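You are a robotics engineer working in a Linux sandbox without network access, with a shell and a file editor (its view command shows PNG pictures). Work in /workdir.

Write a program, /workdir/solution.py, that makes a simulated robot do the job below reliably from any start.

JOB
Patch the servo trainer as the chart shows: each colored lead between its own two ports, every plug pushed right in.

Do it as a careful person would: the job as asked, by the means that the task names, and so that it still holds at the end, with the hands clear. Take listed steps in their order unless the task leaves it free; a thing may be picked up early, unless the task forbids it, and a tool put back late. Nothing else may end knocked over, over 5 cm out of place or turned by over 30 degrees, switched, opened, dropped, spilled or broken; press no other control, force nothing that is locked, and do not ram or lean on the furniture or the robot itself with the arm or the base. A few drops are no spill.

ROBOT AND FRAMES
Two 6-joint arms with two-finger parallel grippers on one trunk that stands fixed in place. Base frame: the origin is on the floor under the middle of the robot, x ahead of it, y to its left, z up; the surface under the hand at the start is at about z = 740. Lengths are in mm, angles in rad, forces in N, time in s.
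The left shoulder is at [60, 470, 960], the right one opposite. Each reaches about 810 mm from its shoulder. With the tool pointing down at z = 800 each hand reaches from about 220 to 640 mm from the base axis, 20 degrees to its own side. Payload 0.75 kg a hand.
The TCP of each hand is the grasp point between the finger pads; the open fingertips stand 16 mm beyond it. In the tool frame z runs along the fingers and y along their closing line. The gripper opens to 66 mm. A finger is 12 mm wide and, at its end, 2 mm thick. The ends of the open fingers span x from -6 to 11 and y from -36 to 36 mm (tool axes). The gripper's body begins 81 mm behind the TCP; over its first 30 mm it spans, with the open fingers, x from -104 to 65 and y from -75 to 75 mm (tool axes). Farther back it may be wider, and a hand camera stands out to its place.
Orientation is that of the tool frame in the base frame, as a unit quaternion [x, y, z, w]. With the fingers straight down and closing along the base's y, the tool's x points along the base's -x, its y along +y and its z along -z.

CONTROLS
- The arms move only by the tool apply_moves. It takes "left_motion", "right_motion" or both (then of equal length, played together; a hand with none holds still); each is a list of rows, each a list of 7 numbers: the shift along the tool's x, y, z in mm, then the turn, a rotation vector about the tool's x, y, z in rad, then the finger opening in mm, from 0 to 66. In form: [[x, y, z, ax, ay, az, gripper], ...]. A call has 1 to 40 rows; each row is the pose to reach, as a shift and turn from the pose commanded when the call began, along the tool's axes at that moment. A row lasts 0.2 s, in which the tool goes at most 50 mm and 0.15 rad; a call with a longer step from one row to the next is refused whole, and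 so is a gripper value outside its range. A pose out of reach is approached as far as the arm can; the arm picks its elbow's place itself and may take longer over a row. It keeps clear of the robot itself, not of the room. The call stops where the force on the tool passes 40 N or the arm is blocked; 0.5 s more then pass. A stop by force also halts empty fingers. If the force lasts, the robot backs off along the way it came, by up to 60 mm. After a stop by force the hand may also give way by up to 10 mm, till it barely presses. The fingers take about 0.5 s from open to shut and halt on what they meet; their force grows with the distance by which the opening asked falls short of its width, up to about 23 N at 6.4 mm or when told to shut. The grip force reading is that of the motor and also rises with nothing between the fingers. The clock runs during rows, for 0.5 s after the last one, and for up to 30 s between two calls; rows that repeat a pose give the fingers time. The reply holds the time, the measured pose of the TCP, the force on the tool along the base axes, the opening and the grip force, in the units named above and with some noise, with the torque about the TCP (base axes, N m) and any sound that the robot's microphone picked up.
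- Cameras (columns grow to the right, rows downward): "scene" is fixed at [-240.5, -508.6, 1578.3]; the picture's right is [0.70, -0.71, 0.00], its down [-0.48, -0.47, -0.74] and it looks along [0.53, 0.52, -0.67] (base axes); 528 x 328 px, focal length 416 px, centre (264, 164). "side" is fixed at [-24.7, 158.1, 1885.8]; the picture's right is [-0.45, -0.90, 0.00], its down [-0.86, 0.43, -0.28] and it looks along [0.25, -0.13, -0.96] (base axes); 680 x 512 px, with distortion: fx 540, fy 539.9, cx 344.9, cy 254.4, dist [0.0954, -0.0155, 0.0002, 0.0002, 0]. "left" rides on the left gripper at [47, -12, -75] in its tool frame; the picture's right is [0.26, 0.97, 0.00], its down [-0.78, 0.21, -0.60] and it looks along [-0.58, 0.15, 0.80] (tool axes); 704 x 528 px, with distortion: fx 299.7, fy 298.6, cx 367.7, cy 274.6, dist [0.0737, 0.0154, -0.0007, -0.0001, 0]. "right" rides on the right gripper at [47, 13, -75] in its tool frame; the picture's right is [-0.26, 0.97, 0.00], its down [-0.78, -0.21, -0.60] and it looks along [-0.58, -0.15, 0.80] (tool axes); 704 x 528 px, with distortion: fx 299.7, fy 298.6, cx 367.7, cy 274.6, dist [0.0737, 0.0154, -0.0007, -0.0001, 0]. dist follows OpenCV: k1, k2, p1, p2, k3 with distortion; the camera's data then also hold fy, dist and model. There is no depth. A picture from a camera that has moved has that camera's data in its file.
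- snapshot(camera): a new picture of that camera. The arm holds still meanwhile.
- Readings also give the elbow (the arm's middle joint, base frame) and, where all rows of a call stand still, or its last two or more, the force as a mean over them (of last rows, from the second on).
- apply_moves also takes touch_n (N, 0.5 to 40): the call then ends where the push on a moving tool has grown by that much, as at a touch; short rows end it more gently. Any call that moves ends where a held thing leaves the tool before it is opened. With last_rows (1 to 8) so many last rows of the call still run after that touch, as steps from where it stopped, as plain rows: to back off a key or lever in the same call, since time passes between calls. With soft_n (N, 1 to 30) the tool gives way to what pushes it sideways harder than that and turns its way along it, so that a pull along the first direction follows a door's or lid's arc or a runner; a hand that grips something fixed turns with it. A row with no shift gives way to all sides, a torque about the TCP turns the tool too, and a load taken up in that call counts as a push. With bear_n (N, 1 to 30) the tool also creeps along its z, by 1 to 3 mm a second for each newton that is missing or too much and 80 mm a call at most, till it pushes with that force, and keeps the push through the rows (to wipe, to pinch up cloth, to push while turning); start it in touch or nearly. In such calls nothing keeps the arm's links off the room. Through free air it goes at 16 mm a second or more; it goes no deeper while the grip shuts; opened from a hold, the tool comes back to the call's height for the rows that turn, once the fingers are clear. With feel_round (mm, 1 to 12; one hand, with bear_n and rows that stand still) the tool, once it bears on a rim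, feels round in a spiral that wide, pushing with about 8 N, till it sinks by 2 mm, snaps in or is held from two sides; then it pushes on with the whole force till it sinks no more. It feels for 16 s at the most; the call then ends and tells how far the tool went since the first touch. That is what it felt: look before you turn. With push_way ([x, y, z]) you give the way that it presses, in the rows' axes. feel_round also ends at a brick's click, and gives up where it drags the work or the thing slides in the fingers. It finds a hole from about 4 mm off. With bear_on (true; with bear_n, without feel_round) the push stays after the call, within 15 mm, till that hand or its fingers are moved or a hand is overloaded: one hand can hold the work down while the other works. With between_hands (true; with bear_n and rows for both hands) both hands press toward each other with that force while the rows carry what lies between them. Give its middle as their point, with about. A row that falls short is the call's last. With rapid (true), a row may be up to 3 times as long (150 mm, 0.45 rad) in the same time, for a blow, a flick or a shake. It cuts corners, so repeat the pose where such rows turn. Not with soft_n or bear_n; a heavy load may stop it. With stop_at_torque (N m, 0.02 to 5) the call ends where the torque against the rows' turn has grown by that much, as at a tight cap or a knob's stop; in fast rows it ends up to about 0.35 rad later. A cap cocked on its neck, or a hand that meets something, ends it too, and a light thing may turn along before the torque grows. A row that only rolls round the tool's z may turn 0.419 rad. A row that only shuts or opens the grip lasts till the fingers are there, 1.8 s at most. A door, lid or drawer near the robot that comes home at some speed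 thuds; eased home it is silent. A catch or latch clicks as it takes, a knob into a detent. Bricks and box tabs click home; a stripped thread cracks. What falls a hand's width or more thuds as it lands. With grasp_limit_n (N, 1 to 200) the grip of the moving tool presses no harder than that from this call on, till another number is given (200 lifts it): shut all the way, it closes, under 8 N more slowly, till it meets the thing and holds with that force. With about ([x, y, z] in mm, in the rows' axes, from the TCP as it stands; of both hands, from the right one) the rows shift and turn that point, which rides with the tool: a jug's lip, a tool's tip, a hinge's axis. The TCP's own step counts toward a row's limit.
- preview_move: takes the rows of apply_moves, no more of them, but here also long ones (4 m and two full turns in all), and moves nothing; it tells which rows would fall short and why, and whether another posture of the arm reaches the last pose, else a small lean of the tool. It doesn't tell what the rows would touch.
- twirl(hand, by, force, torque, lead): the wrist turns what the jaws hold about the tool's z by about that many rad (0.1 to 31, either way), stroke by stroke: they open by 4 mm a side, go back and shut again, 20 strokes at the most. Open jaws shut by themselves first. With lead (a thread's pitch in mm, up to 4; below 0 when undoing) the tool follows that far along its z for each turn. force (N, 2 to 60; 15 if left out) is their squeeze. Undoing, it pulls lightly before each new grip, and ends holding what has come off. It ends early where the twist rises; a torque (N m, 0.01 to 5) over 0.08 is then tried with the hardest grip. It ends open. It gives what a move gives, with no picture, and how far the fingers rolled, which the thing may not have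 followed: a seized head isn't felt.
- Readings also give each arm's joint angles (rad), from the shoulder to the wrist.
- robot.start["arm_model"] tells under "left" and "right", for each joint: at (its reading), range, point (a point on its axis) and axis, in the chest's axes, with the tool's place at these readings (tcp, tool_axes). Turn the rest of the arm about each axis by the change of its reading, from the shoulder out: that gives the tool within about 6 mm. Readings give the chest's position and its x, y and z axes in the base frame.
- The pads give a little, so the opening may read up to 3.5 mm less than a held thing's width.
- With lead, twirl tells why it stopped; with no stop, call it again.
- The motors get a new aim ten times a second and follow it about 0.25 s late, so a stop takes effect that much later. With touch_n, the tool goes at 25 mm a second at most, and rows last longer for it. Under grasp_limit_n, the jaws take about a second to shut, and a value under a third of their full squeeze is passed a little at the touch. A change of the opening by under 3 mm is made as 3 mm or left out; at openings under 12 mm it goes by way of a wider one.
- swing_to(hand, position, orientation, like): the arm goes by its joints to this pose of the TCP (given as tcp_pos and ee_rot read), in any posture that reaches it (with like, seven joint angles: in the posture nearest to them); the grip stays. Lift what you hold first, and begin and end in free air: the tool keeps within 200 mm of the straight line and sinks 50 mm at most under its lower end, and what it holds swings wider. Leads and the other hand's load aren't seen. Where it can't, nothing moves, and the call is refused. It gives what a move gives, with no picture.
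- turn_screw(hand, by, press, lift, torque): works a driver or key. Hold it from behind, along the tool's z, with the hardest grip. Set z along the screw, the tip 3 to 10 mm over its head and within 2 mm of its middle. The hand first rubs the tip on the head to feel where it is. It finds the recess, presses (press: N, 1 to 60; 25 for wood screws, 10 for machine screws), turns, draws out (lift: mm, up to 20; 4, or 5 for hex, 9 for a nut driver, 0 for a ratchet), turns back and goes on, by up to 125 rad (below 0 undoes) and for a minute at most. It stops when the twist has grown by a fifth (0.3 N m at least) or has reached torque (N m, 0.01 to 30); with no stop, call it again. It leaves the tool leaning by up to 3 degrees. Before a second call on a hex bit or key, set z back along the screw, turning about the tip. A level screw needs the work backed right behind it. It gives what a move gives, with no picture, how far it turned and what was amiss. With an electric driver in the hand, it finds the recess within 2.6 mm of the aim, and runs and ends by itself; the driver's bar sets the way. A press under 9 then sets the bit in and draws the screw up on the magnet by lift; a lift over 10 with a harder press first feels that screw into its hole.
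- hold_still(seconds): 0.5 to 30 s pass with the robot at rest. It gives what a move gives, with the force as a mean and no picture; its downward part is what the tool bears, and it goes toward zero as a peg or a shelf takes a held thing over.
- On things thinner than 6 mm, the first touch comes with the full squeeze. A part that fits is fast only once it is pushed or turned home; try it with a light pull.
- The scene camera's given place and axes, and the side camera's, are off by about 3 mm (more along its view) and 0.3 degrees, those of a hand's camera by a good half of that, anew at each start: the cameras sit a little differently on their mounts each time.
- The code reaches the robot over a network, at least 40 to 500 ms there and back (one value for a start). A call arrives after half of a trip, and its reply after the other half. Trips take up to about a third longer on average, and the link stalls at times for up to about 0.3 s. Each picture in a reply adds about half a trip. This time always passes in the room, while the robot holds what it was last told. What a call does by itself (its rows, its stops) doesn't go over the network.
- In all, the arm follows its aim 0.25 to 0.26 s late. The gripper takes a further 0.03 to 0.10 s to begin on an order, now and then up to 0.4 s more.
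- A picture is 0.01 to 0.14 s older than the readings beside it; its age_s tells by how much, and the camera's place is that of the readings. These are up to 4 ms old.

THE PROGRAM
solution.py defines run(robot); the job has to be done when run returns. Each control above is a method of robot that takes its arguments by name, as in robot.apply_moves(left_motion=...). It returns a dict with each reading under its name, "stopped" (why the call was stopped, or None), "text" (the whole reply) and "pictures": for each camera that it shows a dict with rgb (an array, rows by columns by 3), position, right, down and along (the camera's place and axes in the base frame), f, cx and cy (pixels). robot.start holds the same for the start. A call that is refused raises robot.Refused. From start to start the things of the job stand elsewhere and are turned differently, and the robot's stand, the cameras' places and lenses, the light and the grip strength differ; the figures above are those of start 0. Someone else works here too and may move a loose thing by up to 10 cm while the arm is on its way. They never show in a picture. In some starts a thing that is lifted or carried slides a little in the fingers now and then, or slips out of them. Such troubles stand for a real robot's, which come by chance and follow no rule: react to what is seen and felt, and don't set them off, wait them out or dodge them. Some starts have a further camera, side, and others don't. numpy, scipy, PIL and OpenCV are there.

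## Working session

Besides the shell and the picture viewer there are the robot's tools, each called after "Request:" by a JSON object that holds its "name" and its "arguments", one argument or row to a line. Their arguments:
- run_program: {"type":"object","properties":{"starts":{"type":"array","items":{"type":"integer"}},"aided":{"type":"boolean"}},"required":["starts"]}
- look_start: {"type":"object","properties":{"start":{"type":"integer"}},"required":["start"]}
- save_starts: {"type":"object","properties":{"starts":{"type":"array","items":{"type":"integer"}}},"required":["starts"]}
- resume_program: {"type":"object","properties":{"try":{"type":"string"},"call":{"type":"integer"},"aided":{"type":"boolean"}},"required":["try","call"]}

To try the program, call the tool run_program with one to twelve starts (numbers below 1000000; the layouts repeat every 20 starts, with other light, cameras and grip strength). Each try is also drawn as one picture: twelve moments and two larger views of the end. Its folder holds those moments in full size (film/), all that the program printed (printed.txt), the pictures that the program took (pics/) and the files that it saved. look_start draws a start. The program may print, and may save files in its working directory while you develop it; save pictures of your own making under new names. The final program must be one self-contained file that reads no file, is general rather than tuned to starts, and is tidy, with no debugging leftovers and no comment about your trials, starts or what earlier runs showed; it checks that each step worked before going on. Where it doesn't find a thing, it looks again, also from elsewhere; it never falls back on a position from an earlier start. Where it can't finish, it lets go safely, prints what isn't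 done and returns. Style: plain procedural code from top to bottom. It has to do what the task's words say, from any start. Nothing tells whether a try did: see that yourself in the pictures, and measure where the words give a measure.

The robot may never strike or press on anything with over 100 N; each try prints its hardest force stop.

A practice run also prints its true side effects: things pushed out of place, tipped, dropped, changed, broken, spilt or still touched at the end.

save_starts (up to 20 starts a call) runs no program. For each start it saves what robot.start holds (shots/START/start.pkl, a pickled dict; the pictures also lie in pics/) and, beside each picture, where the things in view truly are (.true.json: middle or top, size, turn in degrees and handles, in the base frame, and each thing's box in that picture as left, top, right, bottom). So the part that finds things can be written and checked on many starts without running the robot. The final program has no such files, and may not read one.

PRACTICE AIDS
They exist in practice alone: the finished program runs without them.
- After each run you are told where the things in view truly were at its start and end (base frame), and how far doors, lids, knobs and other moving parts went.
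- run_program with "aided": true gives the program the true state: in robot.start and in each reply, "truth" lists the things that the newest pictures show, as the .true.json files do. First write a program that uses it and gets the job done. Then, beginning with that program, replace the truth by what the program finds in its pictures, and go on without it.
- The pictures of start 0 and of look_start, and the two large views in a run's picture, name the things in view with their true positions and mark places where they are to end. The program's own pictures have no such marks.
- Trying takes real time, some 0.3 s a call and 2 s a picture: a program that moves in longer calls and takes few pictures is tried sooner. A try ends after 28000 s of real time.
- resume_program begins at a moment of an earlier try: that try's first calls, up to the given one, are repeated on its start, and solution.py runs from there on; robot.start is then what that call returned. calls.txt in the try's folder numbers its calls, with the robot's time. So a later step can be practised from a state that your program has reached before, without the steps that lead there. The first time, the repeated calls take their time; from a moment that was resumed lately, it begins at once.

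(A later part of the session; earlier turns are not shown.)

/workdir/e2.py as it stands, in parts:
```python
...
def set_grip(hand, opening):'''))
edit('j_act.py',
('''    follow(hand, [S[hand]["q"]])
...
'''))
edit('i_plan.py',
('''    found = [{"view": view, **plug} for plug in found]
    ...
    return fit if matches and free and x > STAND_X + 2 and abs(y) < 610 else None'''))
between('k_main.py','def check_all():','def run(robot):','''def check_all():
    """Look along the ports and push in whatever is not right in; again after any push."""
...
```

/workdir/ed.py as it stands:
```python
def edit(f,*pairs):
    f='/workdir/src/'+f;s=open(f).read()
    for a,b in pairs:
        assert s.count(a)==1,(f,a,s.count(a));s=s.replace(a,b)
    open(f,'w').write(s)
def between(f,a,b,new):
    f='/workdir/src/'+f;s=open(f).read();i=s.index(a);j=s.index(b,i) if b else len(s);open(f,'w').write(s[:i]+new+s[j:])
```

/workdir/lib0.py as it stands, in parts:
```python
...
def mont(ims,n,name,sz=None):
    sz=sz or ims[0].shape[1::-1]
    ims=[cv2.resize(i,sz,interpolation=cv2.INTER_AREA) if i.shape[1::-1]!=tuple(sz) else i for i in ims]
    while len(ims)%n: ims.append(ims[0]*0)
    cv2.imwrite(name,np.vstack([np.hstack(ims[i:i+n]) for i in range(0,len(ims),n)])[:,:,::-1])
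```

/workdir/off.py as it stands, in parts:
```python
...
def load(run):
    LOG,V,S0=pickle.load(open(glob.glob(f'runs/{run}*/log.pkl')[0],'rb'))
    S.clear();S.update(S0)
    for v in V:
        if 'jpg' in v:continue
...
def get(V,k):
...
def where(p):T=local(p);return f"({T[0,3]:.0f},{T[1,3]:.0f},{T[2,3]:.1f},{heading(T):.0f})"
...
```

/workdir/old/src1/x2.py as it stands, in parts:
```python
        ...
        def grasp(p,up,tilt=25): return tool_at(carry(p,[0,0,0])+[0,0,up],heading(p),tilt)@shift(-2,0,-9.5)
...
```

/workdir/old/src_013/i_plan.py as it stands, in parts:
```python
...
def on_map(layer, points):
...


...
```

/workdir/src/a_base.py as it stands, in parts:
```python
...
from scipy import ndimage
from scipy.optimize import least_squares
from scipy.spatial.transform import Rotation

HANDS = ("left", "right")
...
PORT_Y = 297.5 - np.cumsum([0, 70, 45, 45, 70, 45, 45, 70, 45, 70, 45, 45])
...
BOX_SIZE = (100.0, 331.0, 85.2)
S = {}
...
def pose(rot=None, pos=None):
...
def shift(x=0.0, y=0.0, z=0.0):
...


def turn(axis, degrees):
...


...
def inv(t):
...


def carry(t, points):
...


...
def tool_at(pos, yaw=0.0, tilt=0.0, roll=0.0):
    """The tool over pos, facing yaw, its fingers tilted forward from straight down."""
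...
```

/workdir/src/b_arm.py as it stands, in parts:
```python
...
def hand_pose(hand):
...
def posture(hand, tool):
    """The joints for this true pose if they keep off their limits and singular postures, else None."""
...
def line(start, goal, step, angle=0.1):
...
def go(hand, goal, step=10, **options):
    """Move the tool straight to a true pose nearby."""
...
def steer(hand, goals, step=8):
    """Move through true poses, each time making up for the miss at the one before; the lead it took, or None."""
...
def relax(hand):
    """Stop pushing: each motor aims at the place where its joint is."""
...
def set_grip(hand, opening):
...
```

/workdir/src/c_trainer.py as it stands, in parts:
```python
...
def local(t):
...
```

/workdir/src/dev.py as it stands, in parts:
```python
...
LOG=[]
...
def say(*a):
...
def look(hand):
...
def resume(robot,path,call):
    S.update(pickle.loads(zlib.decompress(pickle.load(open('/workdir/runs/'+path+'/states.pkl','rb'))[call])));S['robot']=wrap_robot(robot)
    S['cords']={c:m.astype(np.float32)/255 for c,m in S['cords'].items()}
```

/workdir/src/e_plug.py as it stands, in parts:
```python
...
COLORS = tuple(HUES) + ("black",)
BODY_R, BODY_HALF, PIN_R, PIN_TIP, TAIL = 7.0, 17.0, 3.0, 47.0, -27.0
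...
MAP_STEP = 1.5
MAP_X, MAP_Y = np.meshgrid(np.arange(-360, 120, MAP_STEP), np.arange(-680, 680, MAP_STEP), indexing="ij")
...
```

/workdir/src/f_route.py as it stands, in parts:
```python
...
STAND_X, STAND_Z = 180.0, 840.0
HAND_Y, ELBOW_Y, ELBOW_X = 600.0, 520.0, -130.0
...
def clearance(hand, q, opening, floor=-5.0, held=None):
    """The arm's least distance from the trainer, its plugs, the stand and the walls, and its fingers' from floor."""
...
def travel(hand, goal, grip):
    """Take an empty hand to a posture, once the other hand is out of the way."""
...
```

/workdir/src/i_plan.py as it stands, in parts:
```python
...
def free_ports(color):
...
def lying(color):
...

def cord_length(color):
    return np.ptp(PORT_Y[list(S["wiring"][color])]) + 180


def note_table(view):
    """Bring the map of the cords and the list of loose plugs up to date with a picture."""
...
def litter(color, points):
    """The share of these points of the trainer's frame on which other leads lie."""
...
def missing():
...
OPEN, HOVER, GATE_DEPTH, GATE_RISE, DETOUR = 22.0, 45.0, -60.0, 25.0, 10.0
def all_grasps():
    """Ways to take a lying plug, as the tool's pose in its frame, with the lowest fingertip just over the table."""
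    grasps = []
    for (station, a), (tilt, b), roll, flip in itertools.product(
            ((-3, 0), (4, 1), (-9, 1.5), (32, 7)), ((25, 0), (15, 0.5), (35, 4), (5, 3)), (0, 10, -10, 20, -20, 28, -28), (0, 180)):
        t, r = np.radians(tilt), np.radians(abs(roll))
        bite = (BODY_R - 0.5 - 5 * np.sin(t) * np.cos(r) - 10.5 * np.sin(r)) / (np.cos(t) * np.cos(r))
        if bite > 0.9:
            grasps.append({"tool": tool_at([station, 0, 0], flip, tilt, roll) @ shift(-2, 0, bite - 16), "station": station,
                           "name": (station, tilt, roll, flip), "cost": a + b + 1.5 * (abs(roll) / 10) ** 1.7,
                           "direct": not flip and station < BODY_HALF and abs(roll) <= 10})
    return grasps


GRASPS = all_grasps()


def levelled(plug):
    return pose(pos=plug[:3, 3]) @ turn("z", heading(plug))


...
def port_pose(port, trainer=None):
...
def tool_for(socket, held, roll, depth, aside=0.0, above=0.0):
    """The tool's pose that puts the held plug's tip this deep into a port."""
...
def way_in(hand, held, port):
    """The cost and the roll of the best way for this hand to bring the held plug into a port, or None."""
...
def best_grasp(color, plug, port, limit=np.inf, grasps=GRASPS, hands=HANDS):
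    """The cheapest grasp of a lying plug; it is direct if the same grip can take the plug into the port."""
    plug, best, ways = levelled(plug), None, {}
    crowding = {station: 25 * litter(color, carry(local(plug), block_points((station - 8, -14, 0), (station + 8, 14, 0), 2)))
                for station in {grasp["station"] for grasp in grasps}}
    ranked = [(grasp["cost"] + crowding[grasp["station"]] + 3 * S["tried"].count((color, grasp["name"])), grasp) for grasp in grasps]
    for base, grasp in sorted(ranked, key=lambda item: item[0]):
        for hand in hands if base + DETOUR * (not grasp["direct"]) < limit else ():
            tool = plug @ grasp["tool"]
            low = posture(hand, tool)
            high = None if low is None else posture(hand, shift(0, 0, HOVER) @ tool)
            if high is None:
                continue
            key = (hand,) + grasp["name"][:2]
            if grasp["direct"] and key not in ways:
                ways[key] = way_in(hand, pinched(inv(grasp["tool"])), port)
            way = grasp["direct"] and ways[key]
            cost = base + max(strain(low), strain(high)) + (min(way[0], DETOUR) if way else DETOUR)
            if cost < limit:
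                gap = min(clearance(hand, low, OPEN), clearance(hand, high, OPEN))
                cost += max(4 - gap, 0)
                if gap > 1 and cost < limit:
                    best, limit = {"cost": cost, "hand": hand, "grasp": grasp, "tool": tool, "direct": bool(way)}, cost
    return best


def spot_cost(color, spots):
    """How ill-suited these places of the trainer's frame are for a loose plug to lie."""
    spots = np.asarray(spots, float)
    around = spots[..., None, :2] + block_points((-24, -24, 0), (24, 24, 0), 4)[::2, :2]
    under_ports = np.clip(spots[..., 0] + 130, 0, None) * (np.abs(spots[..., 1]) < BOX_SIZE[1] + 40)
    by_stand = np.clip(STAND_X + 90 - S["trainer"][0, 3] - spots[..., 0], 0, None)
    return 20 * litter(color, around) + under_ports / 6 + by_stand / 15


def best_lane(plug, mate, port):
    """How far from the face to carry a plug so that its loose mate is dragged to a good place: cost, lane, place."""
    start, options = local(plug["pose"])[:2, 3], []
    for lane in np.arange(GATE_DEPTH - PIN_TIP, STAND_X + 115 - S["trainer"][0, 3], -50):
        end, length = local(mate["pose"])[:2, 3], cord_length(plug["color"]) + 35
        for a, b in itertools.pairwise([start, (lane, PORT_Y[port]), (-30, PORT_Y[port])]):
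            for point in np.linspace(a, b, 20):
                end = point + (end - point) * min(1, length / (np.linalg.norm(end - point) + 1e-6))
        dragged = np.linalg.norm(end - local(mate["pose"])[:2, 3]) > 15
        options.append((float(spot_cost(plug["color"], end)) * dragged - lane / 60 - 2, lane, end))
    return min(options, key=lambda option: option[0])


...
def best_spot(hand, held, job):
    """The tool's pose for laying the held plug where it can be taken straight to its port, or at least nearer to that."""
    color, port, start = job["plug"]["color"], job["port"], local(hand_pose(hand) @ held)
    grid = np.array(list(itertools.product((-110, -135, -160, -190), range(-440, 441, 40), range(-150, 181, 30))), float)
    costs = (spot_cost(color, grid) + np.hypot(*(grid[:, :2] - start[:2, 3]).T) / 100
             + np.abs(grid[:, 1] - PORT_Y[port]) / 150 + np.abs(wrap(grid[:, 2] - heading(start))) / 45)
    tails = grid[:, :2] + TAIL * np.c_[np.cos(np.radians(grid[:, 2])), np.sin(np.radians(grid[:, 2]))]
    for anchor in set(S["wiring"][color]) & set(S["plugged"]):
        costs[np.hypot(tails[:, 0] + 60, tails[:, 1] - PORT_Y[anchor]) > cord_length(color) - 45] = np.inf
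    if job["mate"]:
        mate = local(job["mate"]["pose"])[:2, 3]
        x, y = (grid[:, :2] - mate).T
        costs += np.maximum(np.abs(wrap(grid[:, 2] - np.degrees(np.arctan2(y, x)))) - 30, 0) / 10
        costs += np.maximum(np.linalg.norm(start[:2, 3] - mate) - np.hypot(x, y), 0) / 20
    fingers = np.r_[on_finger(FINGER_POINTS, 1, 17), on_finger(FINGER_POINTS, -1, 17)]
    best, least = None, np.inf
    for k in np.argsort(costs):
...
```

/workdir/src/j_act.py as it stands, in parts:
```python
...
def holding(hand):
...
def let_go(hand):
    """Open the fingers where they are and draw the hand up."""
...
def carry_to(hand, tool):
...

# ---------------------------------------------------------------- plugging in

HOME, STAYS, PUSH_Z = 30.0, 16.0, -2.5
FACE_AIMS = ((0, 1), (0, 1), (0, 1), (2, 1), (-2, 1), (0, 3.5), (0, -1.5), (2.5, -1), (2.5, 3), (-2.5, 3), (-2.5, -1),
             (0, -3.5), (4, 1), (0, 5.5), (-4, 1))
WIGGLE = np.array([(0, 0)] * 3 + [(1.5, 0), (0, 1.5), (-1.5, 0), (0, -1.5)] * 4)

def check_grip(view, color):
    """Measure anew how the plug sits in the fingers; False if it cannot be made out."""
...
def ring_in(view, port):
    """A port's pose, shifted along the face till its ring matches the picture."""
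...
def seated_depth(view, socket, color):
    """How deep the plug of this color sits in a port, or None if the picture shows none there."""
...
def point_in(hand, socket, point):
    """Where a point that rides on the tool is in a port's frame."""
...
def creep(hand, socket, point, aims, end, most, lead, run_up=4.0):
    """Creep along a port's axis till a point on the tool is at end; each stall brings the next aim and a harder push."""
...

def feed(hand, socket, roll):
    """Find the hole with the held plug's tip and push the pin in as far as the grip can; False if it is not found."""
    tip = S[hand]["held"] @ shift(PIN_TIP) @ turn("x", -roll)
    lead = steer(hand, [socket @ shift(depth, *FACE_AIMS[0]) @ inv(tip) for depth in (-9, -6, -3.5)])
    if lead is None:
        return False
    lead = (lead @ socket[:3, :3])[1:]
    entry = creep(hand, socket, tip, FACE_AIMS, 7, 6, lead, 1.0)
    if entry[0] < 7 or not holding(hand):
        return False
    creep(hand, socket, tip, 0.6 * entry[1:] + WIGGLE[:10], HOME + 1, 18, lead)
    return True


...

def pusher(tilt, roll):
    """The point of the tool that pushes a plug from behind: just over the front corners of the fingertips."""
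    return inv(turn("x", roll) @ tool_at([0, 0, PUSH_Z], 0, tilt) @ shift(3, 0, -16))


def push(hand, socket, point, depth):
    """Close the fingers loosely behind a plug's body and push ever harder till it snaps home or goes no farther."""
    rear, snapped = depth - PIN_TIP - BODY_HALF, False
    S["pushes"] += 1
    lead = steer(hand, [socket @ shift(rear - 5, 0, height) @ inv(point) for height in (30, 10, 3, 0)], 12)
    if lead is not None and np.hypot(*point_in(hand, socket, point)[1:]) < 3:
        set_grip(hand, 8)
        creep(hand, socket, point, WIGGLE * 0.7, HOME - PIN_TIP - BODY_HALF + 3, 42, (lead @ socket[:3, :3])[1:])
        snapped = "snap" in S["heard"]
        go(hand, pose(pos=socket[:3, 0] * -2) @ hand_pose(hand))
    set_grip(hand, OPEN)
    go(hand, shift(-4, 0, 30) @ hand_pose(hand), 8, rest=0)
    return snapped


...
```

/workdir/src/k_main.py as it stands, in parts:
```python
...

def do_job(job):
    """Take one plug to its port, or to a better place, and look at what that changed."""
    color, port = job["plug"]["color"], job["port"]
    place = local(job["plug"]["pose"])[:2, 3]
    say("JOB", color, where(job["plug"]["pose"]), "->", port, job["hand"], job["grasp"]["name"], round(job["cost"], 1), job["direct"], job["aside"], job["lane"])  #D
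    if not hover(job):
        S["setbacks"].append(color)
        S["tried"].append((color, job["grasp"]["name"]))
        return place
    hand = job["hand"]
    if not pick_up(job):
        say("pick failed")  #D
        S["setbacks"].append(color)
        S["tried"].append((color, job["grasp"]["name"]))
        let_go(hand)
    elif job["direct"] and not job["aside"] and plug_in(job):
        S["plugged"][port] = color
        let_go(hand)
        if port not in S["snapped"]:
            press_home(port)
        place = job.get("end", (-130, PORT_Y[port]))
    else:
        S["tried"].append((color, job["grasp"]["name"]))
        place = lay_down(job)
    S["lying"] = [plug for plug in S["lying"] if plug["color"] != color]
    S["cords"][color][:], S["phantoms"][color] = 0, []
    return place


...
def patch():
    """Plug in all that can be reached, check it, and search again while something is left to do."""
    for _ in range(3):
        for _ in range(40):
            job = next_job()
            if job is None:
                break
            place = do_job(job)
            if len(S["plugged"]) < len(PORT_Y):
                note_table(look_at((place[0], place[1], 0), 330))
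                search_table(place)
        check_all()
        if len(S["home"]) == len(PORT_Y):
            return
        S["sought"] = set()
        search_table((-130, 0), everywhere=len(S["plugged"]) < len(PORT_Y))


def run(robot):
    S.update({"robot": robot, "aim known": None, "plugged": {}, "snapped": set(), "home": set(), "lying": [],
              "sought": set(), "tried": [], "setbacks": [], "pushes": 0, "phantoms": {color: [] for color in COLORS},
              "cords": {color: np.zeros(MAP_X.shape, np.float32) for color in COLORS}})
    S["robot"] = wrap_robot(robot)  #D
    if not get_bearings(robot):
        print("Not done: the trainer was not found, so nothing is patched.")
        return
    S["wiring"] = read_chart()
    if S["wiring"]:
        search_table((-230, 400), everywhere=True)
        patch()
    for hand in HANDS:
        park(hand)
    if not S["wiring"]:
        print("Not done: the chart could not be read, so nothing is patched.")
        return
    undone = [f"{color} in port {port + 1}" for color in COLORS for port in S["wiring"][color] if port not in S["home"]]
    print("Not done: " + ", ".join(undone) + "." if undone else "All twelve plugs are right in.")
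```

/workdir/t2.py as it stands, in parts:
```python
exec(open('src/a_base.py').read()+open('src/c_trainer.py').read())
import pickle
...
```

```bash
cd /workdir; for s in 46 47; do echo == $s; grep -E "JOB|THUD|STOP|lay down|pick failed|END|not seen|missing \{" runs/017_start$s/log.txt | cut -c1-170; done; python3 - <<'EOF'
from PIL import Image
for s in (47,):
    im=Image.open(f'/workdir/runs/017_start{s}/film.png');print(im.size)
EOF
```

```text
== 46
[65 v25] JOB orange (-73,430,7.0,95) -> 2 left (-3, 25, 0, 0) 0.0 True False -107.0
[139 v31] JOB red (-250,329,7.0,92) -> 0 left (-3, 15, 0, 0) 0.5 True False -107.0
[185 v35] STOP stopped in row 4 (left hand): the held thing left the tool; the commanded pose is now the measured one []
[186 v36] lay down at (-190,360,8.1,60)
[186 v36] lay down at (-254,328,7.5,92)
[250 v63] search done; missing {'red'}
[250 v63] JOB red (-229,127,7.0,-117) -> 1 left (-3, 25, 0, 0) 0.3 True False -107.0
[321 v69] search done; missing {'red'}
[321 v69] JOB blue (-224,-356,7.0,-89) -> 7 right (-3, 25, 0, 0) 4.4 True False -107.0
[376 v74] search done; missing {'red'}
[376 v74] JOB blue (-248,43,7.0,134) -> 6 right (-3, 25, 0, 0) 5.3 True False -107.0
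[449 v80] search done; missing {'red'}
[449 v80] JOB green (-132,125,7.0,97) -> 5 left (-3, 25, 0, 0) 2.6 True False -107.0
[525 v86] search done; missing {'red'}
[525 v86] JOB black (-188,149,6.9,-98) -> 9 left (-3, 25, 0, 180) 10.1 False False -107.0
[536 v87] lay down at (-190,-80,8.5,-150)
[547 v88] search done; missing {'red'}
[547 v88] JOB black (-194,-87,7.0,-127) -> 9 right (-3, 5, 10, 0) 5.5 True False -107.0
[597 v93] search done; missing {'red'}
[597 v93] JOB black (-145,-15,7.0,106) -> 8 right (-3, 25, 0, 0) 0.1 True False -107.0
[668 v99] search done; missing {'red'}
[668 v99] JOB yellow (-187,-170,7.1,100) -> 3 right (-3, 25, 0, 0) 10.0 False False -107.0
[677 v100] lay down at (-190,40,8.0,90)
[688 v101] search done; missing {'red'}
[688 v101] JOB yellow (-189,39,6.9,91) -> 3 left (-3, 15, 0, 0) 1.8 True False -107.0
[733 v105] STOP stopped in row 4 (left hand): the held thing left the tool; the commanded pose is now the measured one []
[734 v106] lay down at (-135,160,8.5,60)
[734 v106] lay down at (-191,37,7.9,92)
[798 v133] search done; missing {'red', 'yellow'}
[798 v133] JOB yellow (-208,-46,7.0,-112) -> 4 left (4, 25, 0, 0) 1.5 True False -107.0
[880 v139] search done; missing {'red', 'yellow'}
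[880 v139] JOB green (-68,-369,6.9,-75) -> 10 right (-3, 25, 0, 0) 0.2 True False -107.0
[931 v144] search done; missing {'red', 'yellow'}
[999 v173] search done; missing {'red', 'yellow'}
[1067 v202] search done; missing {'red', 'yellow'}
[1135 v231] search done; missing {'red', 'yellow'}
[1136 v231] END 1579.6 [1, 2, 4, 5, 6, 7, 8, 9, 10]
== 47
[93 v38] search done; missing {'blue'}
[93 v38] JOB green (-155,208,6.9,90) -> 5 left (-3, 25, 0, 0) 0.1 True False -107.0
[142 v43] search done; missing {'blue'}
[142 v43] JOB orange (-76,400,7.1,92) -> 2 left (-3, 25, 0, 0) 1.4 True False -107.0
[193 v48] search done; missing {'blue'}
[193 v48] JOB orange (-46,-302,7.0,-88) -> 11 right (-3, 15, 10, 0) 2.0 True False -107.0
[268 v53] STOP stopped in row 2 (right hand): the force on the tool passed its limit at 40 N (the readings are from after the stop); the commanded pose is now the measure
[299 v55] search done; missing {'blue'}
[299 v55] JOB yellow (-71,-203,7.0,75) -> 3 right (-3, 15, 0, 0) 10.5 False False -157.0
[308 v56] lay down at (-135,-80,8.0,60)
[319 v57] search done; missing {'blue'}
[319 v57] JOB green (-153,-308,6.9,-70) -> 10 right (-3, 25, 0, 0) 0.1 True False -107.0
[373 v62] search done; missing {'blue'}
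[373 v62] JOB yellow (-134,-79,7.0,71) -> 3 left (-3, 15, -10, 0) 2.4 True False -157.0
[424 v67] search done; missing {'blue'}
[424 v67] JOB yellow (-170,-64,7.0,-96) -> 4 left (-9, 15, 0, 0) 2.7 True False -107.0
[472 v72] search done; missing {'blue'}
[472 v72] JOB black (-188,394,7.3,88) -> 9 left (-3, 25, 0, 0) 5.0 True False -157.0
[530 v79] search done; missing {'blue'}
[530 v79] JOB black (-210,-149,7.0,69) -> 8 right (-3, 15, 10, 0) 3.2 True False -107.0
[571 v83] STOP stopped in row 4 (right hand): the force on the tool passed its limit at 40 N (the readings are from after the stop); the commanded pose is now the measure
[573 v83] STOP stopped in row 3 (right hand): the force on the tool passed its limit at 40 N (the readings are from after the stop); the commanded pose is now the measure
[671 v90] search done; missing {'blue'}
[671 v90] JOB blue (-268,-100,6.8,94) -> 7 right (-3, 15, 20, 0) 15.9 False False -107.0
[682 v91] lay down at (-135,-80,8.0,30)
[693 v92] search done; missing {'blue'}
[693 v92] JOB blue (-132,-84,7.0,32) -> 6 left (-3, 25, 0, 0) 1.3 True False -107.0
[741 v97] search done; missing {'blue'}
[741 v97] JOB red (-236,26,7.0,-82) -> 1 left (-3, 25, 20, 180) 14.9 False False -107.0
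[750 v98] lay down at (-160,40,8.0,-90)
[761 v100] JOB blue (-226,-185,7.0,-124) -> 7 left (-9, 25, 0, 0) 5.0 True False -107.0
[811 v105] JOB red (-156,39,6.9,-89) -> 1 left (-3, 15, 0, 0) 2.7 True False -107.0
[908 v131] search done; missing {'red'}
[964 v156] search done; missing {'red'}
[1022 v181] search done; missing {'red'}
[1080 v206] search done; missing {'red'}
[1081 v206] END 1603.8 [1, 2, 3, 4, 5, 6, 7, 8, 9, 10, 11]
(1280, 1000)
```

View /workdir/runs/017_start47/film.png

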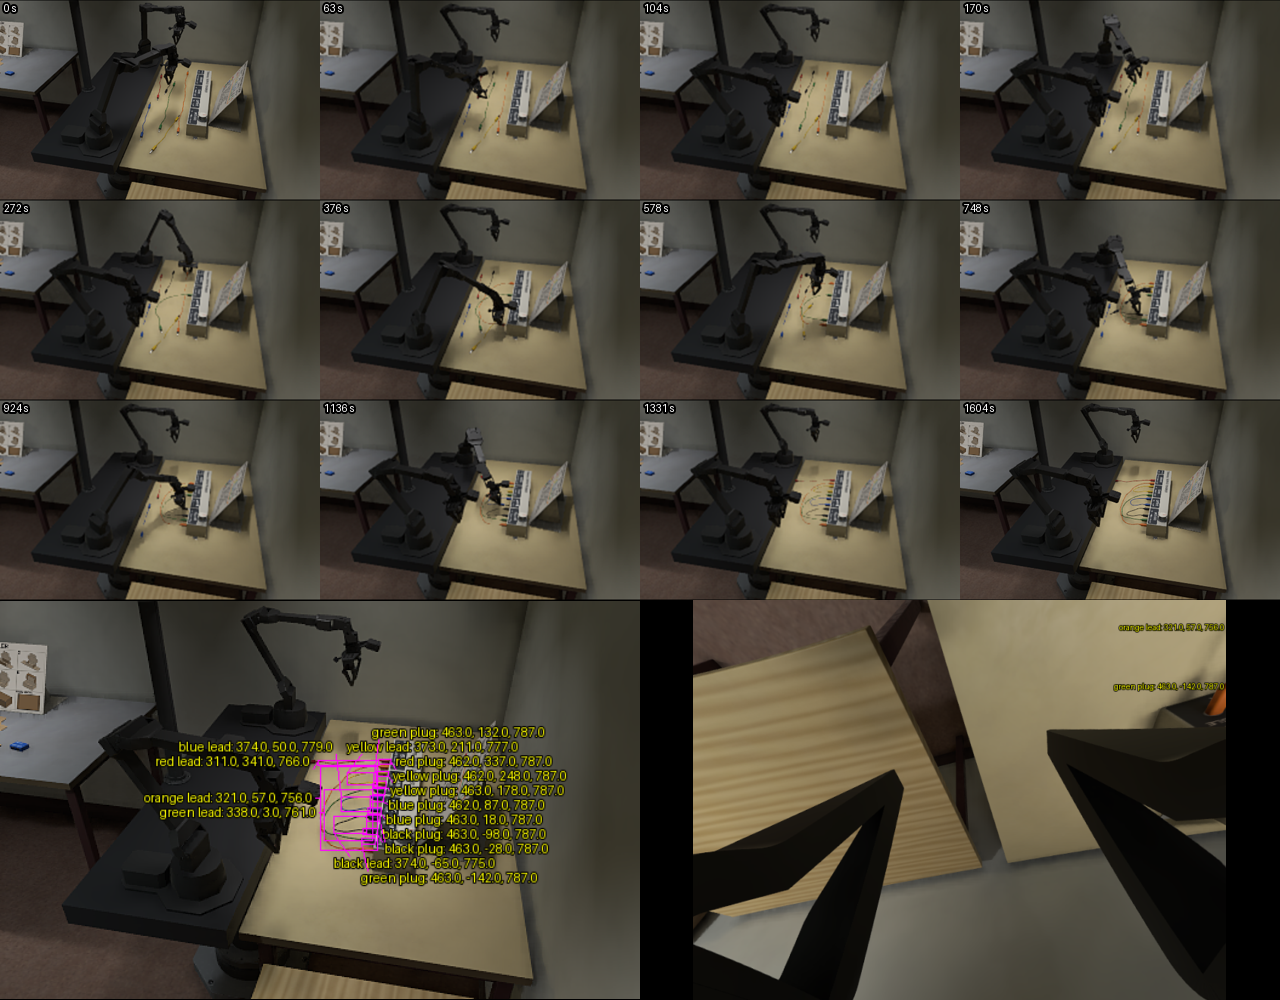

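```bash
cd /workdir; cat > t45.py <<'EOF'
exec(open('off.py').read())
import zlib
run=sys.argv[1];LOG,V=load(run);ST=pickle.load(open(glob.glob(f'runs/{run}*/states.pkl')[0],'rb'))
COL={'red':(255,0,0),'orange':(255,140,0),'yellow':(220,220,0),'green':(0,170,0),'blue':(0,0,255),'black':(0,0,0)}
ims=[]
for c in (eval(sys.argv[2]) if len(sys.argv)>2 else ST):
    st=pickle.loads(zlib.decompress(ST[c]));S['trainer']=st['trainer'];im=np.full(MAP_X.shape+(3,),255,np.float32)
    for k,m in st['cords'].items(): a=m[...,None]/255;im=im*(1-a)+a*np.array(COL[k])
    im=im.astype(np.uint8).copy();px=lambda p:(int((p[1]-MAP_Y[0,0])/MAP_STEP),int((p[0]-MAP_X[0,0])/MAP_STEP))
    cv2.rectangle(im,px((0,-331)),px((100,331)),(120,120,120),1);x=STAND_X-S['trainer'][0,3];cv2.line(im,px((x,-680)),px((x,680)),(120,120,120),1)
    for p in range(12): cv2.circle(im,px((8,PORT_Y[p])),5,COL.get(st['plugged'].get(p),(200,200,200)),-1)
    for p in st['lying']:
        L=local(p['pose']);cv2.arrowedLine(im,px(carry(L,[0,0,0])),px(carry(L,[47,0,0])),(255,0,255),1)
    im=im[::-1,::-1].copy();cv2.putText(im,str(c),(5,20),0,.7,(255,0,255),2);ims.append(im[40:,60:-60]);cv2.putText(ims[-1],str(c),(5,20),0,.7,(255,0,255),2) if ims[-1].flags['C_CONTIGUOUS'] else None
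    print(c,[(p['color'],where(p['pose'])) for p in st['lying']])
mont([np.ascontiguousarray(i) for i in ims],2,'v/a.png')
EOF
python3 t45.py 017_start46 '[65,139,321,449,668,931]'
```

```text
65 [('red', '(-251,329,7.0,92)'), ('red', '(-244,42,7.0,-89)'), ('orange', '(-8,-274,7.0,-86)'), ('orange', '(-73,430,7.0,95)'), ('yellow', '(-138,-452,7.0,-80)'), ('yellow', '(-187,-172,7.0,100)'), ('green', '(-68,-374,7.0,-83)'), ('green', '(-131,125,7.0,98)'), ('blue', '(-224,-356,7.0,-89)'), ('blue', '(-230,-74,7.0,91)'), ('black', '(-186,148,7.0,-98)'), ('black', '(-149,434,7.0,83)')]
139 [('red', '(-250,329,7.0,92)'), ('red', '(-243,42,7.0,-89)'), ('orange', '(-10,-272,7.0,-83)'), ('yellow', '(-138,-452,7.1,-80)'), ('yellow', '(-186,-172,7.1,100)'), ('green', '(-68,-374,7.0,-83)'), ('green', '(-131,125,7.0,98)'), ('blue', '(-224,-356,7.0,-89)'), ('blue', '(-230,-74,7.1,91)'), ('black', '(-186,148,7.1,-98)'), ('black', '(-152,434,7.2,82)')]
321 [('orange', '(-9,-273,7.1,-83)'), ('yellow', '(-186,-171,7.0,100)'), ('yellow', '(-138,-451,7.0,-81)'), ('green', '(-132,128,6.9,98)'), ('green', '(-68,-374,7.0,-83)'), ('blue', '(-224,-356,7.0,-89)'), ('blue', '(-231,-70,6.9,92)'), ('black', '(-149,434,7.0,83)'), ('black', '(-186,151,6.9,-98)')]
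449 [('orange', '(-10,-273,7.1,-83)'), ('yellow', '(-186,-170,6.8,100)'), ('yellow', '(-138,-451,6.9,-81)'), ('green', '(-132,125,7.0,97)'), ('green', '(-67,-373,6.8,-83)'), ('black', '(-185,148,7.0,-97)'), ('black', '(-149,434,6.9,83)')]
668 [('orange', '(-9,-275,7.0,-82)'), ('yellow', '(-187,-170,7.1,100)'), ('yellow', '(-138,-451,6.9,-81)'), ('green', '(-68,-369,7.0,-75)')]
931 [('orange', '(-8,-275,7.0,-80)')]
```

View /workdir/v/a.png

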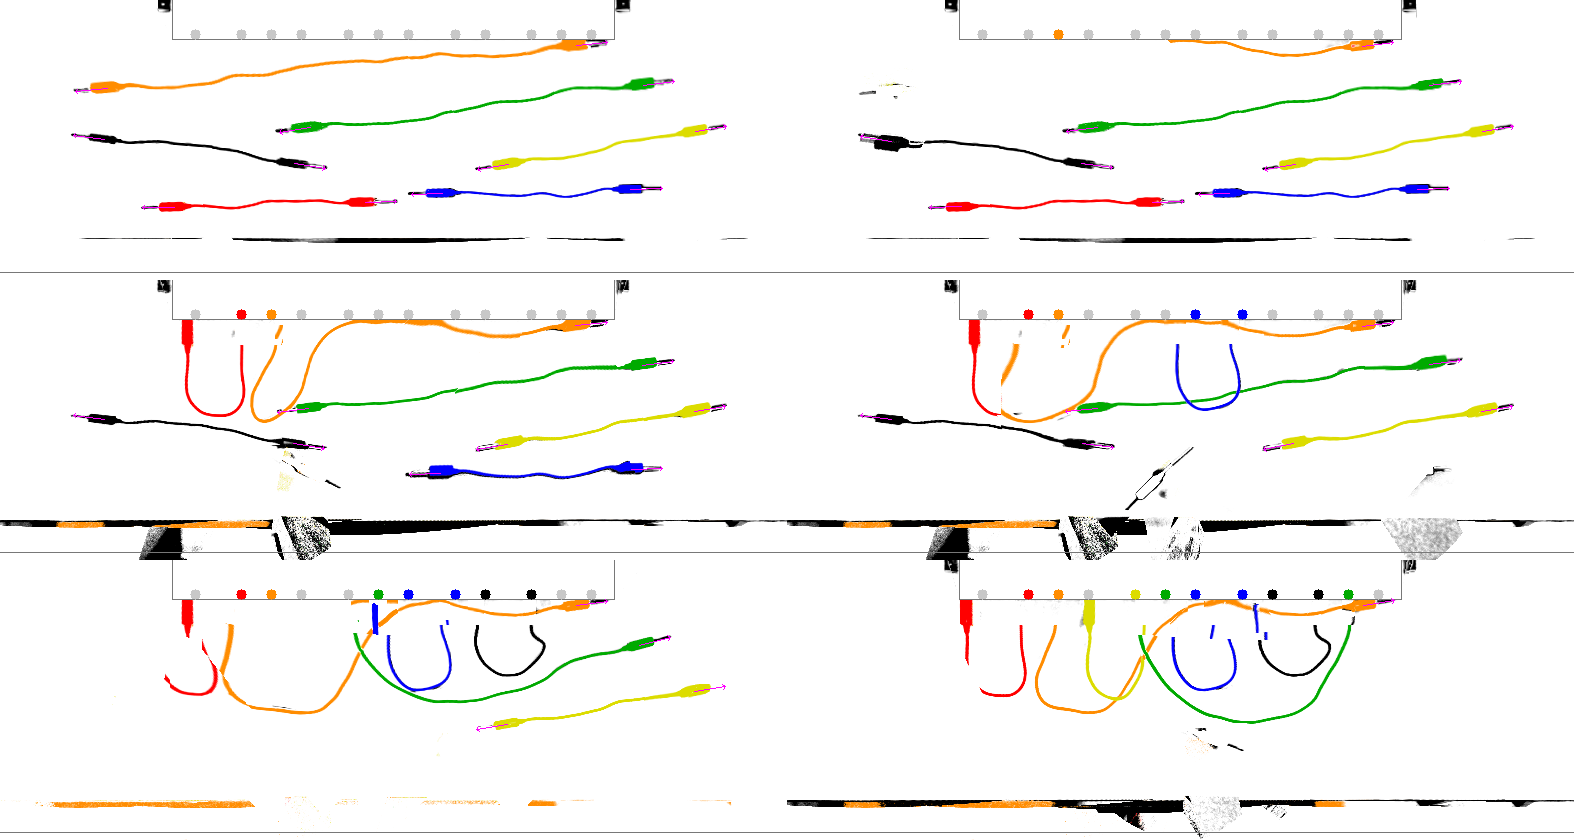

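```bash
cd /workdir; cat > e3.py <<'EOF'
from ed import edit, between
edit('a_base.py',('from scipy.optimize import least_squares\n','from scipy.optimize import least_squares\nfrom scipy.sparse.csgraph import dijkstra\n'))
edit('i_plan.py',
('''"name": (station, tilt, roll, flip), "cost": a + b + 1.5 * (abs(roll) / 10) ** 1.7,
                           "direct": not flip and station < BODY_HALF and abs(roll) <= 10})''',
'''"name": (station, tilt, roll, flip), "cost": a + b + 1.5 * (abs(roll) / 10) ** 1.7,
                           "opening": OPEN, "direct": not flip and station < BODY_HALF and abs(roll) <= 10})'''),
('((25, 0), (15, 0.5), (35, 4), (5, 3))','((25, 0), (15, 2), (35, 4), (5, 5))'),
('''GRASPS = all_grasps()
''','''GRASPS = all_grasps()
CORD_GRASPS = [{"tool": tool_at([0, 0, 5 * np.sin(np.radians(tilt)) - 0.7], flip, tilt, roll) @ shift(-2, 0, -16),
                "station": 0, "name": (0, tilt, roll, flip), "cost": abs(tilt - 5) / 10 + (roll / 10) ** 2,
                "opening": 13.0, "direct": False}
               for tilt, roll, flip in itertools.product((5, -10, 20), (0, 10, -10, 20, -20), (0, 180))]
'''),
('gap = min(clearance(hand, low, OPEN), clearance(hand, high, OPEN))','gap = min(clearance(hand, q, grasp["opening"]) for q in (low, high))'),
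('''    return 20 * litter(color, around) + under_ports / 6 + by_stand / 15
''','''    return 20 * litter(color, around) + under_ports / 6 + by_stand / 15 + np.clip(by_stand - 45, 0, None) / 4


def dragged(end, start, goal, length):
    """Where the end of a cord of this length gets to when its other end goes straight from start to goal."""
    for point in np.linspace(start, goal, 20):
        end = point + (end - point) * np.minimum(1, length / (np.linalg.norm(end - point, axis=-1, keepdims=True) + 1e-6))
    return end
'''),
('''            for point in np.linspace(a, b, 20):
                end = point + (end - point) * min(1, length / (np.linalg.norm(end - point) + 1e-6))
        dragged = np.linalg.norm(end - local(mate["pose"])[:2, 3]) > 15
        options.append((float(spot_cost(plug["color"], end)) * dragged - lane / 60 - 2, lane, end))''',
'''            end = dragged(end, a, b, length)
        moved = np.linalg.norm(end - local(mate["pose"])[:2, 3]) > 15
        options.append((float(spot_cost(plug["color"], end)) * moved - lane / 60 - 2, lane, end))'''),
('''    for anchor in set(S["wiring"][color]) & set(S["plugged"]):
        costs[np.hypot(tails[:, 0] + 60, tails[:, 1] - PORT_Y[anchor]) > cord_length(color) - 45] = np.inf''',
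'''    for anchor in anchors(color):
        costs[np.linalg.norm(tails - anchor, axis=1) > cord_length(color) - 45] = np.inf'''),
('''def cord_length(color):''','''def anchors(color):
    """Where this lead's cord comes out of its plugs that are in a port."""
    return [np.array([-60, PORT_Y[port]]) for port in S["wiring"][color] if port in S["plugged"]]


def cord_length(color):'''))
open('/workdir/src/i_plan.py','a').write('''

def cord_points(color):
    """Places on the table where this lead's bare cord lies, some millimetres apart, with its heading there."""
    layer = cv2.GaussianBlur(S["cords"][color], (0, 0), 0.8)
    x, y = MAP_X + S["trainer"][0, 3], MAP_Y + S["trainer"][1, 3]
    found = (layer > 0.5) & (x > STAND_X + 10) & (np.abs(y) < HAND_Y) & ((MAP_X < 0) | (np.abs(MAP_Y) > BOX_SIZE[1] + 30))
    points = np.c_[MAP_X[found], MAP_Y[found]]
    angles = np.radians(np.arange(0, 180, 10))
    ways = np.c_[np.cos(angles), np.sin(angles)]
    filled = on_map(layer, points[:, None, None] + ways[:, None] * np.arange(-12, 13, 3)[:, None]).mean(-1)
    best = filled.argmax(1)
    across = on_map(layer, points[:, None] + (ways[best, ::-1] * [-1, 1])[:, None] * np.array([0, -1.5, 1.5, -7, 7])[:, None])
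    ridge = (filled.max(1) > 0.5) & (across.argmax(1) == 0) & (across[:, 3:].max(1) < 0.3)
    points = np.c_[points, np.degrees(angles[best])][ridge]
    return points[np.unique(points[:, :2] // 8, axis=0, return_index=True)[1]]


def along_cord(start, points):
    """How far each of a cord's points is from start along the cord, across short gaps in it."""
    nodes = np.r_[[start], points[:, :2]]
    gaps = np.linalg.norm(nodes[:, None] - nodes, axis=2) + 0.01
    return dijkstra(gaps * (gaps < np.r_[120, np.full(len(points), 45)][:, None]), indices=0)[1:]


def plan_tug(color, plug):
    """Where to take a cord and pull it to, so that a plug out of reach or (None) out of sight comes into the open."""
    points = cord_points(color)
    if len(points) < 5:
        return None
    if plug:
        end, hidden = local(plug["pose"])[:2, 3], 0
    else:
        known = anchors(color) + [local(mate["pose"])[:2, 3] for mate in lying(color)] + [points[len(points) // 2, :2]]
        reach = along_cord(known[0], points)
        end, hidden = points[np.where(reach < cord_length(color) + 60, reach, 0).argmax(), :2], 30
    angles, options = np.radians(np.arange(0, 360, 20)), []
    moves = np.concatenate([length * np.c_[np.cos(angles), np.sin(angles)] for length in (70, 110, 150, 200)])
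    for k, slack in enumerate(along_cord(end, points)):
        here, goals = points[k, :2], points[k, :2] + moves
        if 45 < slack + hidden < cord_length(color):
            ends = dragged(end, np.broadcast_to(here, goals.shape), goals, slack)
            good = (moves @ (here - end) >= 0) & (np.linalg.norm(ends - end, axis=1) > 35)
            for anchor in anchors(color):
                limit = max(np.linalg.norm(here - anchor), cord_length(color) - 20 - slack - hidden)
                good &= np.linalg.norm(goals - anchor, axis=1) <= limit
            costs = spot_cost(color, ends) + spot_cost(color, goals) / 3 + np.linalg.norm(moves, axis=1) / 100 + slack / 80
            costs += 4 * sum(np.linalg.norm(here - place) < 40 for place in S["tugs"][color])
            options += [(costs[m], k, m, ends[m]) for m in np.flatnonzero(good)]
    best, least, grasps = None, np.inf, {}
    for cost, k, m, place in sorted(options, key=lambda option: option[0]):
        if cost + DETOUR < least and k not in grasps:
            cord = S["trainer"] @ shift(*points[k, :2]) @ turn("z", points[k, 2])
            grasps[k] = best_grasp(color, cord, None, least - cost, CORD_GRASPS)
        if grasps.get(k) and cost + grasps[k]["cost"] < least:
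            hand, tool, move = grasps[k]["hand"], grasps[k]["tool"], S["trainer"][:2, :2] @ moves[m]
            path = [posture(hand, shift(*(u * move), 10) @ tool) for u in (1, 0.75, 0.5, 0.25)]
            if all(q is not None and clearance(hand, q, OPEN) > 2 for q in path):
                least = cost + grasps[k]["cost"]
                best = {**grasps[k], "color": color, "point": points[k, :2], "move": move, "end": place}
    return best


def next_tug(desperate):
    """A tug for a plug that cannot be grasped, or that is missing though its mate is plugged in or nothing else is left."""
    for color in COLORS:
        stuck = [plug for plug in lying(color) if not best_grasp(color, plug["pose"], free_ports(color)[0])]
        if color in missing() and (desperate or anchors(color)):
            stuck.append(None)
        for plug in stuck if len(S["tugs"][color]) < 6 else ():
            plan = plan_tug(color, plug)
            if plan:
                return plan
    return None
''')
edit('j_act.py',
('''# ---------------------------------------------------------------- plugging in
''','''def tug(plan):
    """Pinch a cord on the table and pull it a short way."""
    hand, color, point = plan["hand"], plan["color"], plan["point"]
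    say("TUG", color, point, plan["move"], plan["end"], hand, plan["grasp"]["name"], round(plan["cost"], 1))  #D
    S["tugs"][color].append(point)
    if not travel(hand, posture(hand, shift(0, 0, HOVER) @ plan["tool"]), plan["grasp"]["opening"]):
        return
    note_table(look(hand))
    offsets = cord_points(color)[:, :2] - point
    offset = min(offsets, key=np.linalg.norm, default=np.full(2, np.inf))
    say("cord offset", offset)  #D
    if np.linalg.norm(offset) < 15:
        tool = shift(*(S["trainer"][:2, :2] @ offset)) @ plan["tool"]
        steer(hand, [shift(0, 0, height) @ tool for height in (20, 8, 3, 0)])
        set_grip(hand, 0)
        say("pinched", S[hand]["opening"], (inv(tool) @ hand_pose(hand))[:3, 3], S[hand]["force"])  #D
        for move, height in (((0, 0), 15), (plan["move"], 15), (plan["move"], 5)):
            if not go(hand, shift(*move, height) @ tool, 8, rest=0):
                break
        say("pulled", S[hand]["opening"], S[hand]["force"])  #D
        let_go(hand)


# ---------------------------------------------------------------- plugging in
'''),
('HOME, STAYS, PUSH_Z = 30.0, 16.0, -2.5','HOME, STAYS, PUSH_Z = 30.0, 12.3, -2.5'),
('WIGGLE = np.array([(0, 0)] * 3 + [(1.5, 0), (0, 1.5), (-1.5, 0), (0, -1.5)] * 4)','WIGGLE = np.array([(0, 0)] * 3 + [(0, -2), (1.5, 0), (0, 2), (-1.5, 0)] * 4)'),
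('WIGGLE * 0.7','WIGGLE * 0.6'))
between('j_act.py','def feed(hand, socket, roll):','def pusher(','''def feed(hand, socket, tip):
    """Find the hole with the held plug's tip and push the pin in as far as the grip can; False if it is not found."""
    lead = steer(hand, [socket @ shift(depth, *FACE_AIMS[0]) @ inv(tip) for depth in (-9, -6, -3.5)])
    if lead is None:
        return False
    lead = (lead @ socket[:3, :3])[1:]
    entry = creep(hand, socket, tip, FACE_AIMS, 7, 6, lead, 1.0)
    if entry[0] < 7 or not holding(hand):
        return False
    creep(hand, socket, tip, 0.6 * entry[1:] + WIGGLE[:10], HOME + 1, 18, lead)
    return True


def plug_in(job):
    """Carry the held plug to its port and put its pin in far enough to stay; True if it is likely to be there."""
    hand, color, port = job["hand"], job["plug"]["color"], job["port"]
    socket, way = port_pose(port), way_in(hand, S[hand]["held"], port)
    for depth in sorted({job["lane"] + PIN_TIP, GATE_DEPTH}):
        if not (way and carry_to(hand, tool_for(socket, S[hand]["held"], way[1], depth, 0, GATE_RISE))):
            return False
    for pitch in (0, -2, 0, -3.5):
        check_grip(look(hand), color)
        way = way_in(hand, S[hand]["held"], port)
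        if way is None or not holding(hand):
            return False
        steer(hand, [tool_for(socket, S[hand]["held"], way[1], depth, 0, above) for depth, above in ((-32, 6), (-14, 1))], 10)
        if not holding(hand):
            return False
        view = look(hand)
        check_grip(view, color)
        socket, tip = ring_in(view, port), S[hand]["held"] @ shift(PIN_TIP) @ turn("x", -way[1]) @ turn("y", pitch)
        if feed(hand, socket, tip):
            if "snap" in S["heard"]:
                S["snapped"].add(port)
                return True
            relax(hand)
            if (seated_depth(look(hand), socket, color) or point_in(hand, socket, tip)[0]) > STAYS:
                return True
        back = socket[:3, 0] * -(point_in(hand, socket, tip)[0] + 15)
        if not (holding(hand) and go(hand, pose(pos=back) @ hand_pose(hand), 4, rest=0) and holding(hand)):
            return True
        go(hand, tool_for(socket, S[hand]["held"], way[1], -45, 0, 15))
    return False


''')
edit('k_main.py',
('''    S["lying"] = [plug for plug in S["lying"] if plug["color"] != color]
    S["cords"][color][:], S["phantoms"][color] = 0, []
    return place
''','''    forget_lead(color)
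    return place
'''),
('''def do_job(job):''','''def forget_lead(color):
    S["lying"] = [plug for plug in S["lying"] if plug["color"] != color]
    S["cords"][color][:], S["phantoms"][color] = 0, []
    S["sought"].discard(color)


def do_job(job):'''),
('''            if job is None:
                break
            place = do_job(job)
''','''            plan = next_tug(job is None)
            if plan:
                tug(plan)
                forget_lead(plan["color"])
                place = plan["end"]
            elif job:
                place = do_job(job)
            else:
                break
'''),
('"pushes": 0, ','"pushes": 0,\n              "tugs": {color: [] for color in COLORS}, '))
edit('dev.py',("    S['cords']={c:m.astype(np.float32)/255 for c,m in S['cords'].items()}","    S['cords']={c:m.astype(np.float32)/255 for c,m in S['cords'].items()};S.setdefault('tugs',{c:[] for c in COLORS});S['calls']=call"))
EOF
python3 e3.py; cat > t46.py <<'EOF'
exec(open('off.py').read())
import zlib
def state(run,c):
    ST=pickle.load(open(glob.glob(f'runs/{run}*/states.pkl')[0],'rb'));c=c if c in ST else list(ST)[c]
    S.clear();S.update(pickle.loads(zlib.decompress(ST[c])));S['cords']={c:m.astype(np.float32)/255 for c,m in S['cords'].items()};S.setdefault('tugs',{c:[] for c in COLORS});return c
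if __name__=='__main__':
  for run,c in (('017_start46',65),('017_start46',139),('017_start46',931),('017_start47',93),('017_start47',741),('017_start47',908),('017_start41',0),('017_start41',-1),('017_start44',0)):
    c=state(run,c);t=time.time();p=next_tug(False);print(run,c,missing(),f'{time.time()-t:.1f}s',p and (p['color'],p['point'],p['move'],p['end'],p['hand'],p['grasp']['name'],round(p['cost'],1)))
EOF
python3 t46.py
```

```text
017_start46 65 set() 0.7s ('orange', array([ -25.5, -165.5]), array([-200. ,   -0.1]), array([-120.4, -196.7]), 'right', (0, 5, -10, 0), np.float64(13.4))
017_start46 139 set() 0.6s ('orange', array([ -24., -182.]), array([-200. ,   -0.2]), array([-134.4, -201. ]), 'right', (0, 5, -20, 0), np.float64(16.6))
017_start46 931 {'red', 'yellow'} 0.2s ('red', array([-51. , 320.5]), array([-140.9,  -51.4]), array([-146.1,  285.3]), 'left', (0, 5, 0, 0), np.float32(10.0))
017_start47 93 {'blue'} 0.5s ('red', array([-265.5,  220. ]), array([141.6, -49.5]), array([-196.8,  217.9]), 'left', (0, 5, 20, 0), np.float64(16.6))
017_start47 741 {'blue'} 0.2s ('blue', array([-159. ,  -87.5]), array([34.2, 61.1]), array([-145.1,  -60. ]), 'left', (0, 5, 0, 0), np.float32(11.9))
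017_start47 908 {'red'} 0.1s ('red', array([-216.,  226.]), array([83.3, 71.8]), array([-183.1,  265.1]), 'left', (0, 5, 0, 180), np.float64(11.1))
017_start41 65 set() 0.2s None
017_start41 1143 {'black'} 0.2s ('black', array([ -39. , -195.5]), array([-140.4,  -52.7]), array([-145.5, -234.8]), 'right', (0, 5, 0, 0), np.float64(10.4))
017_start44 65 set() 0.2s None
```

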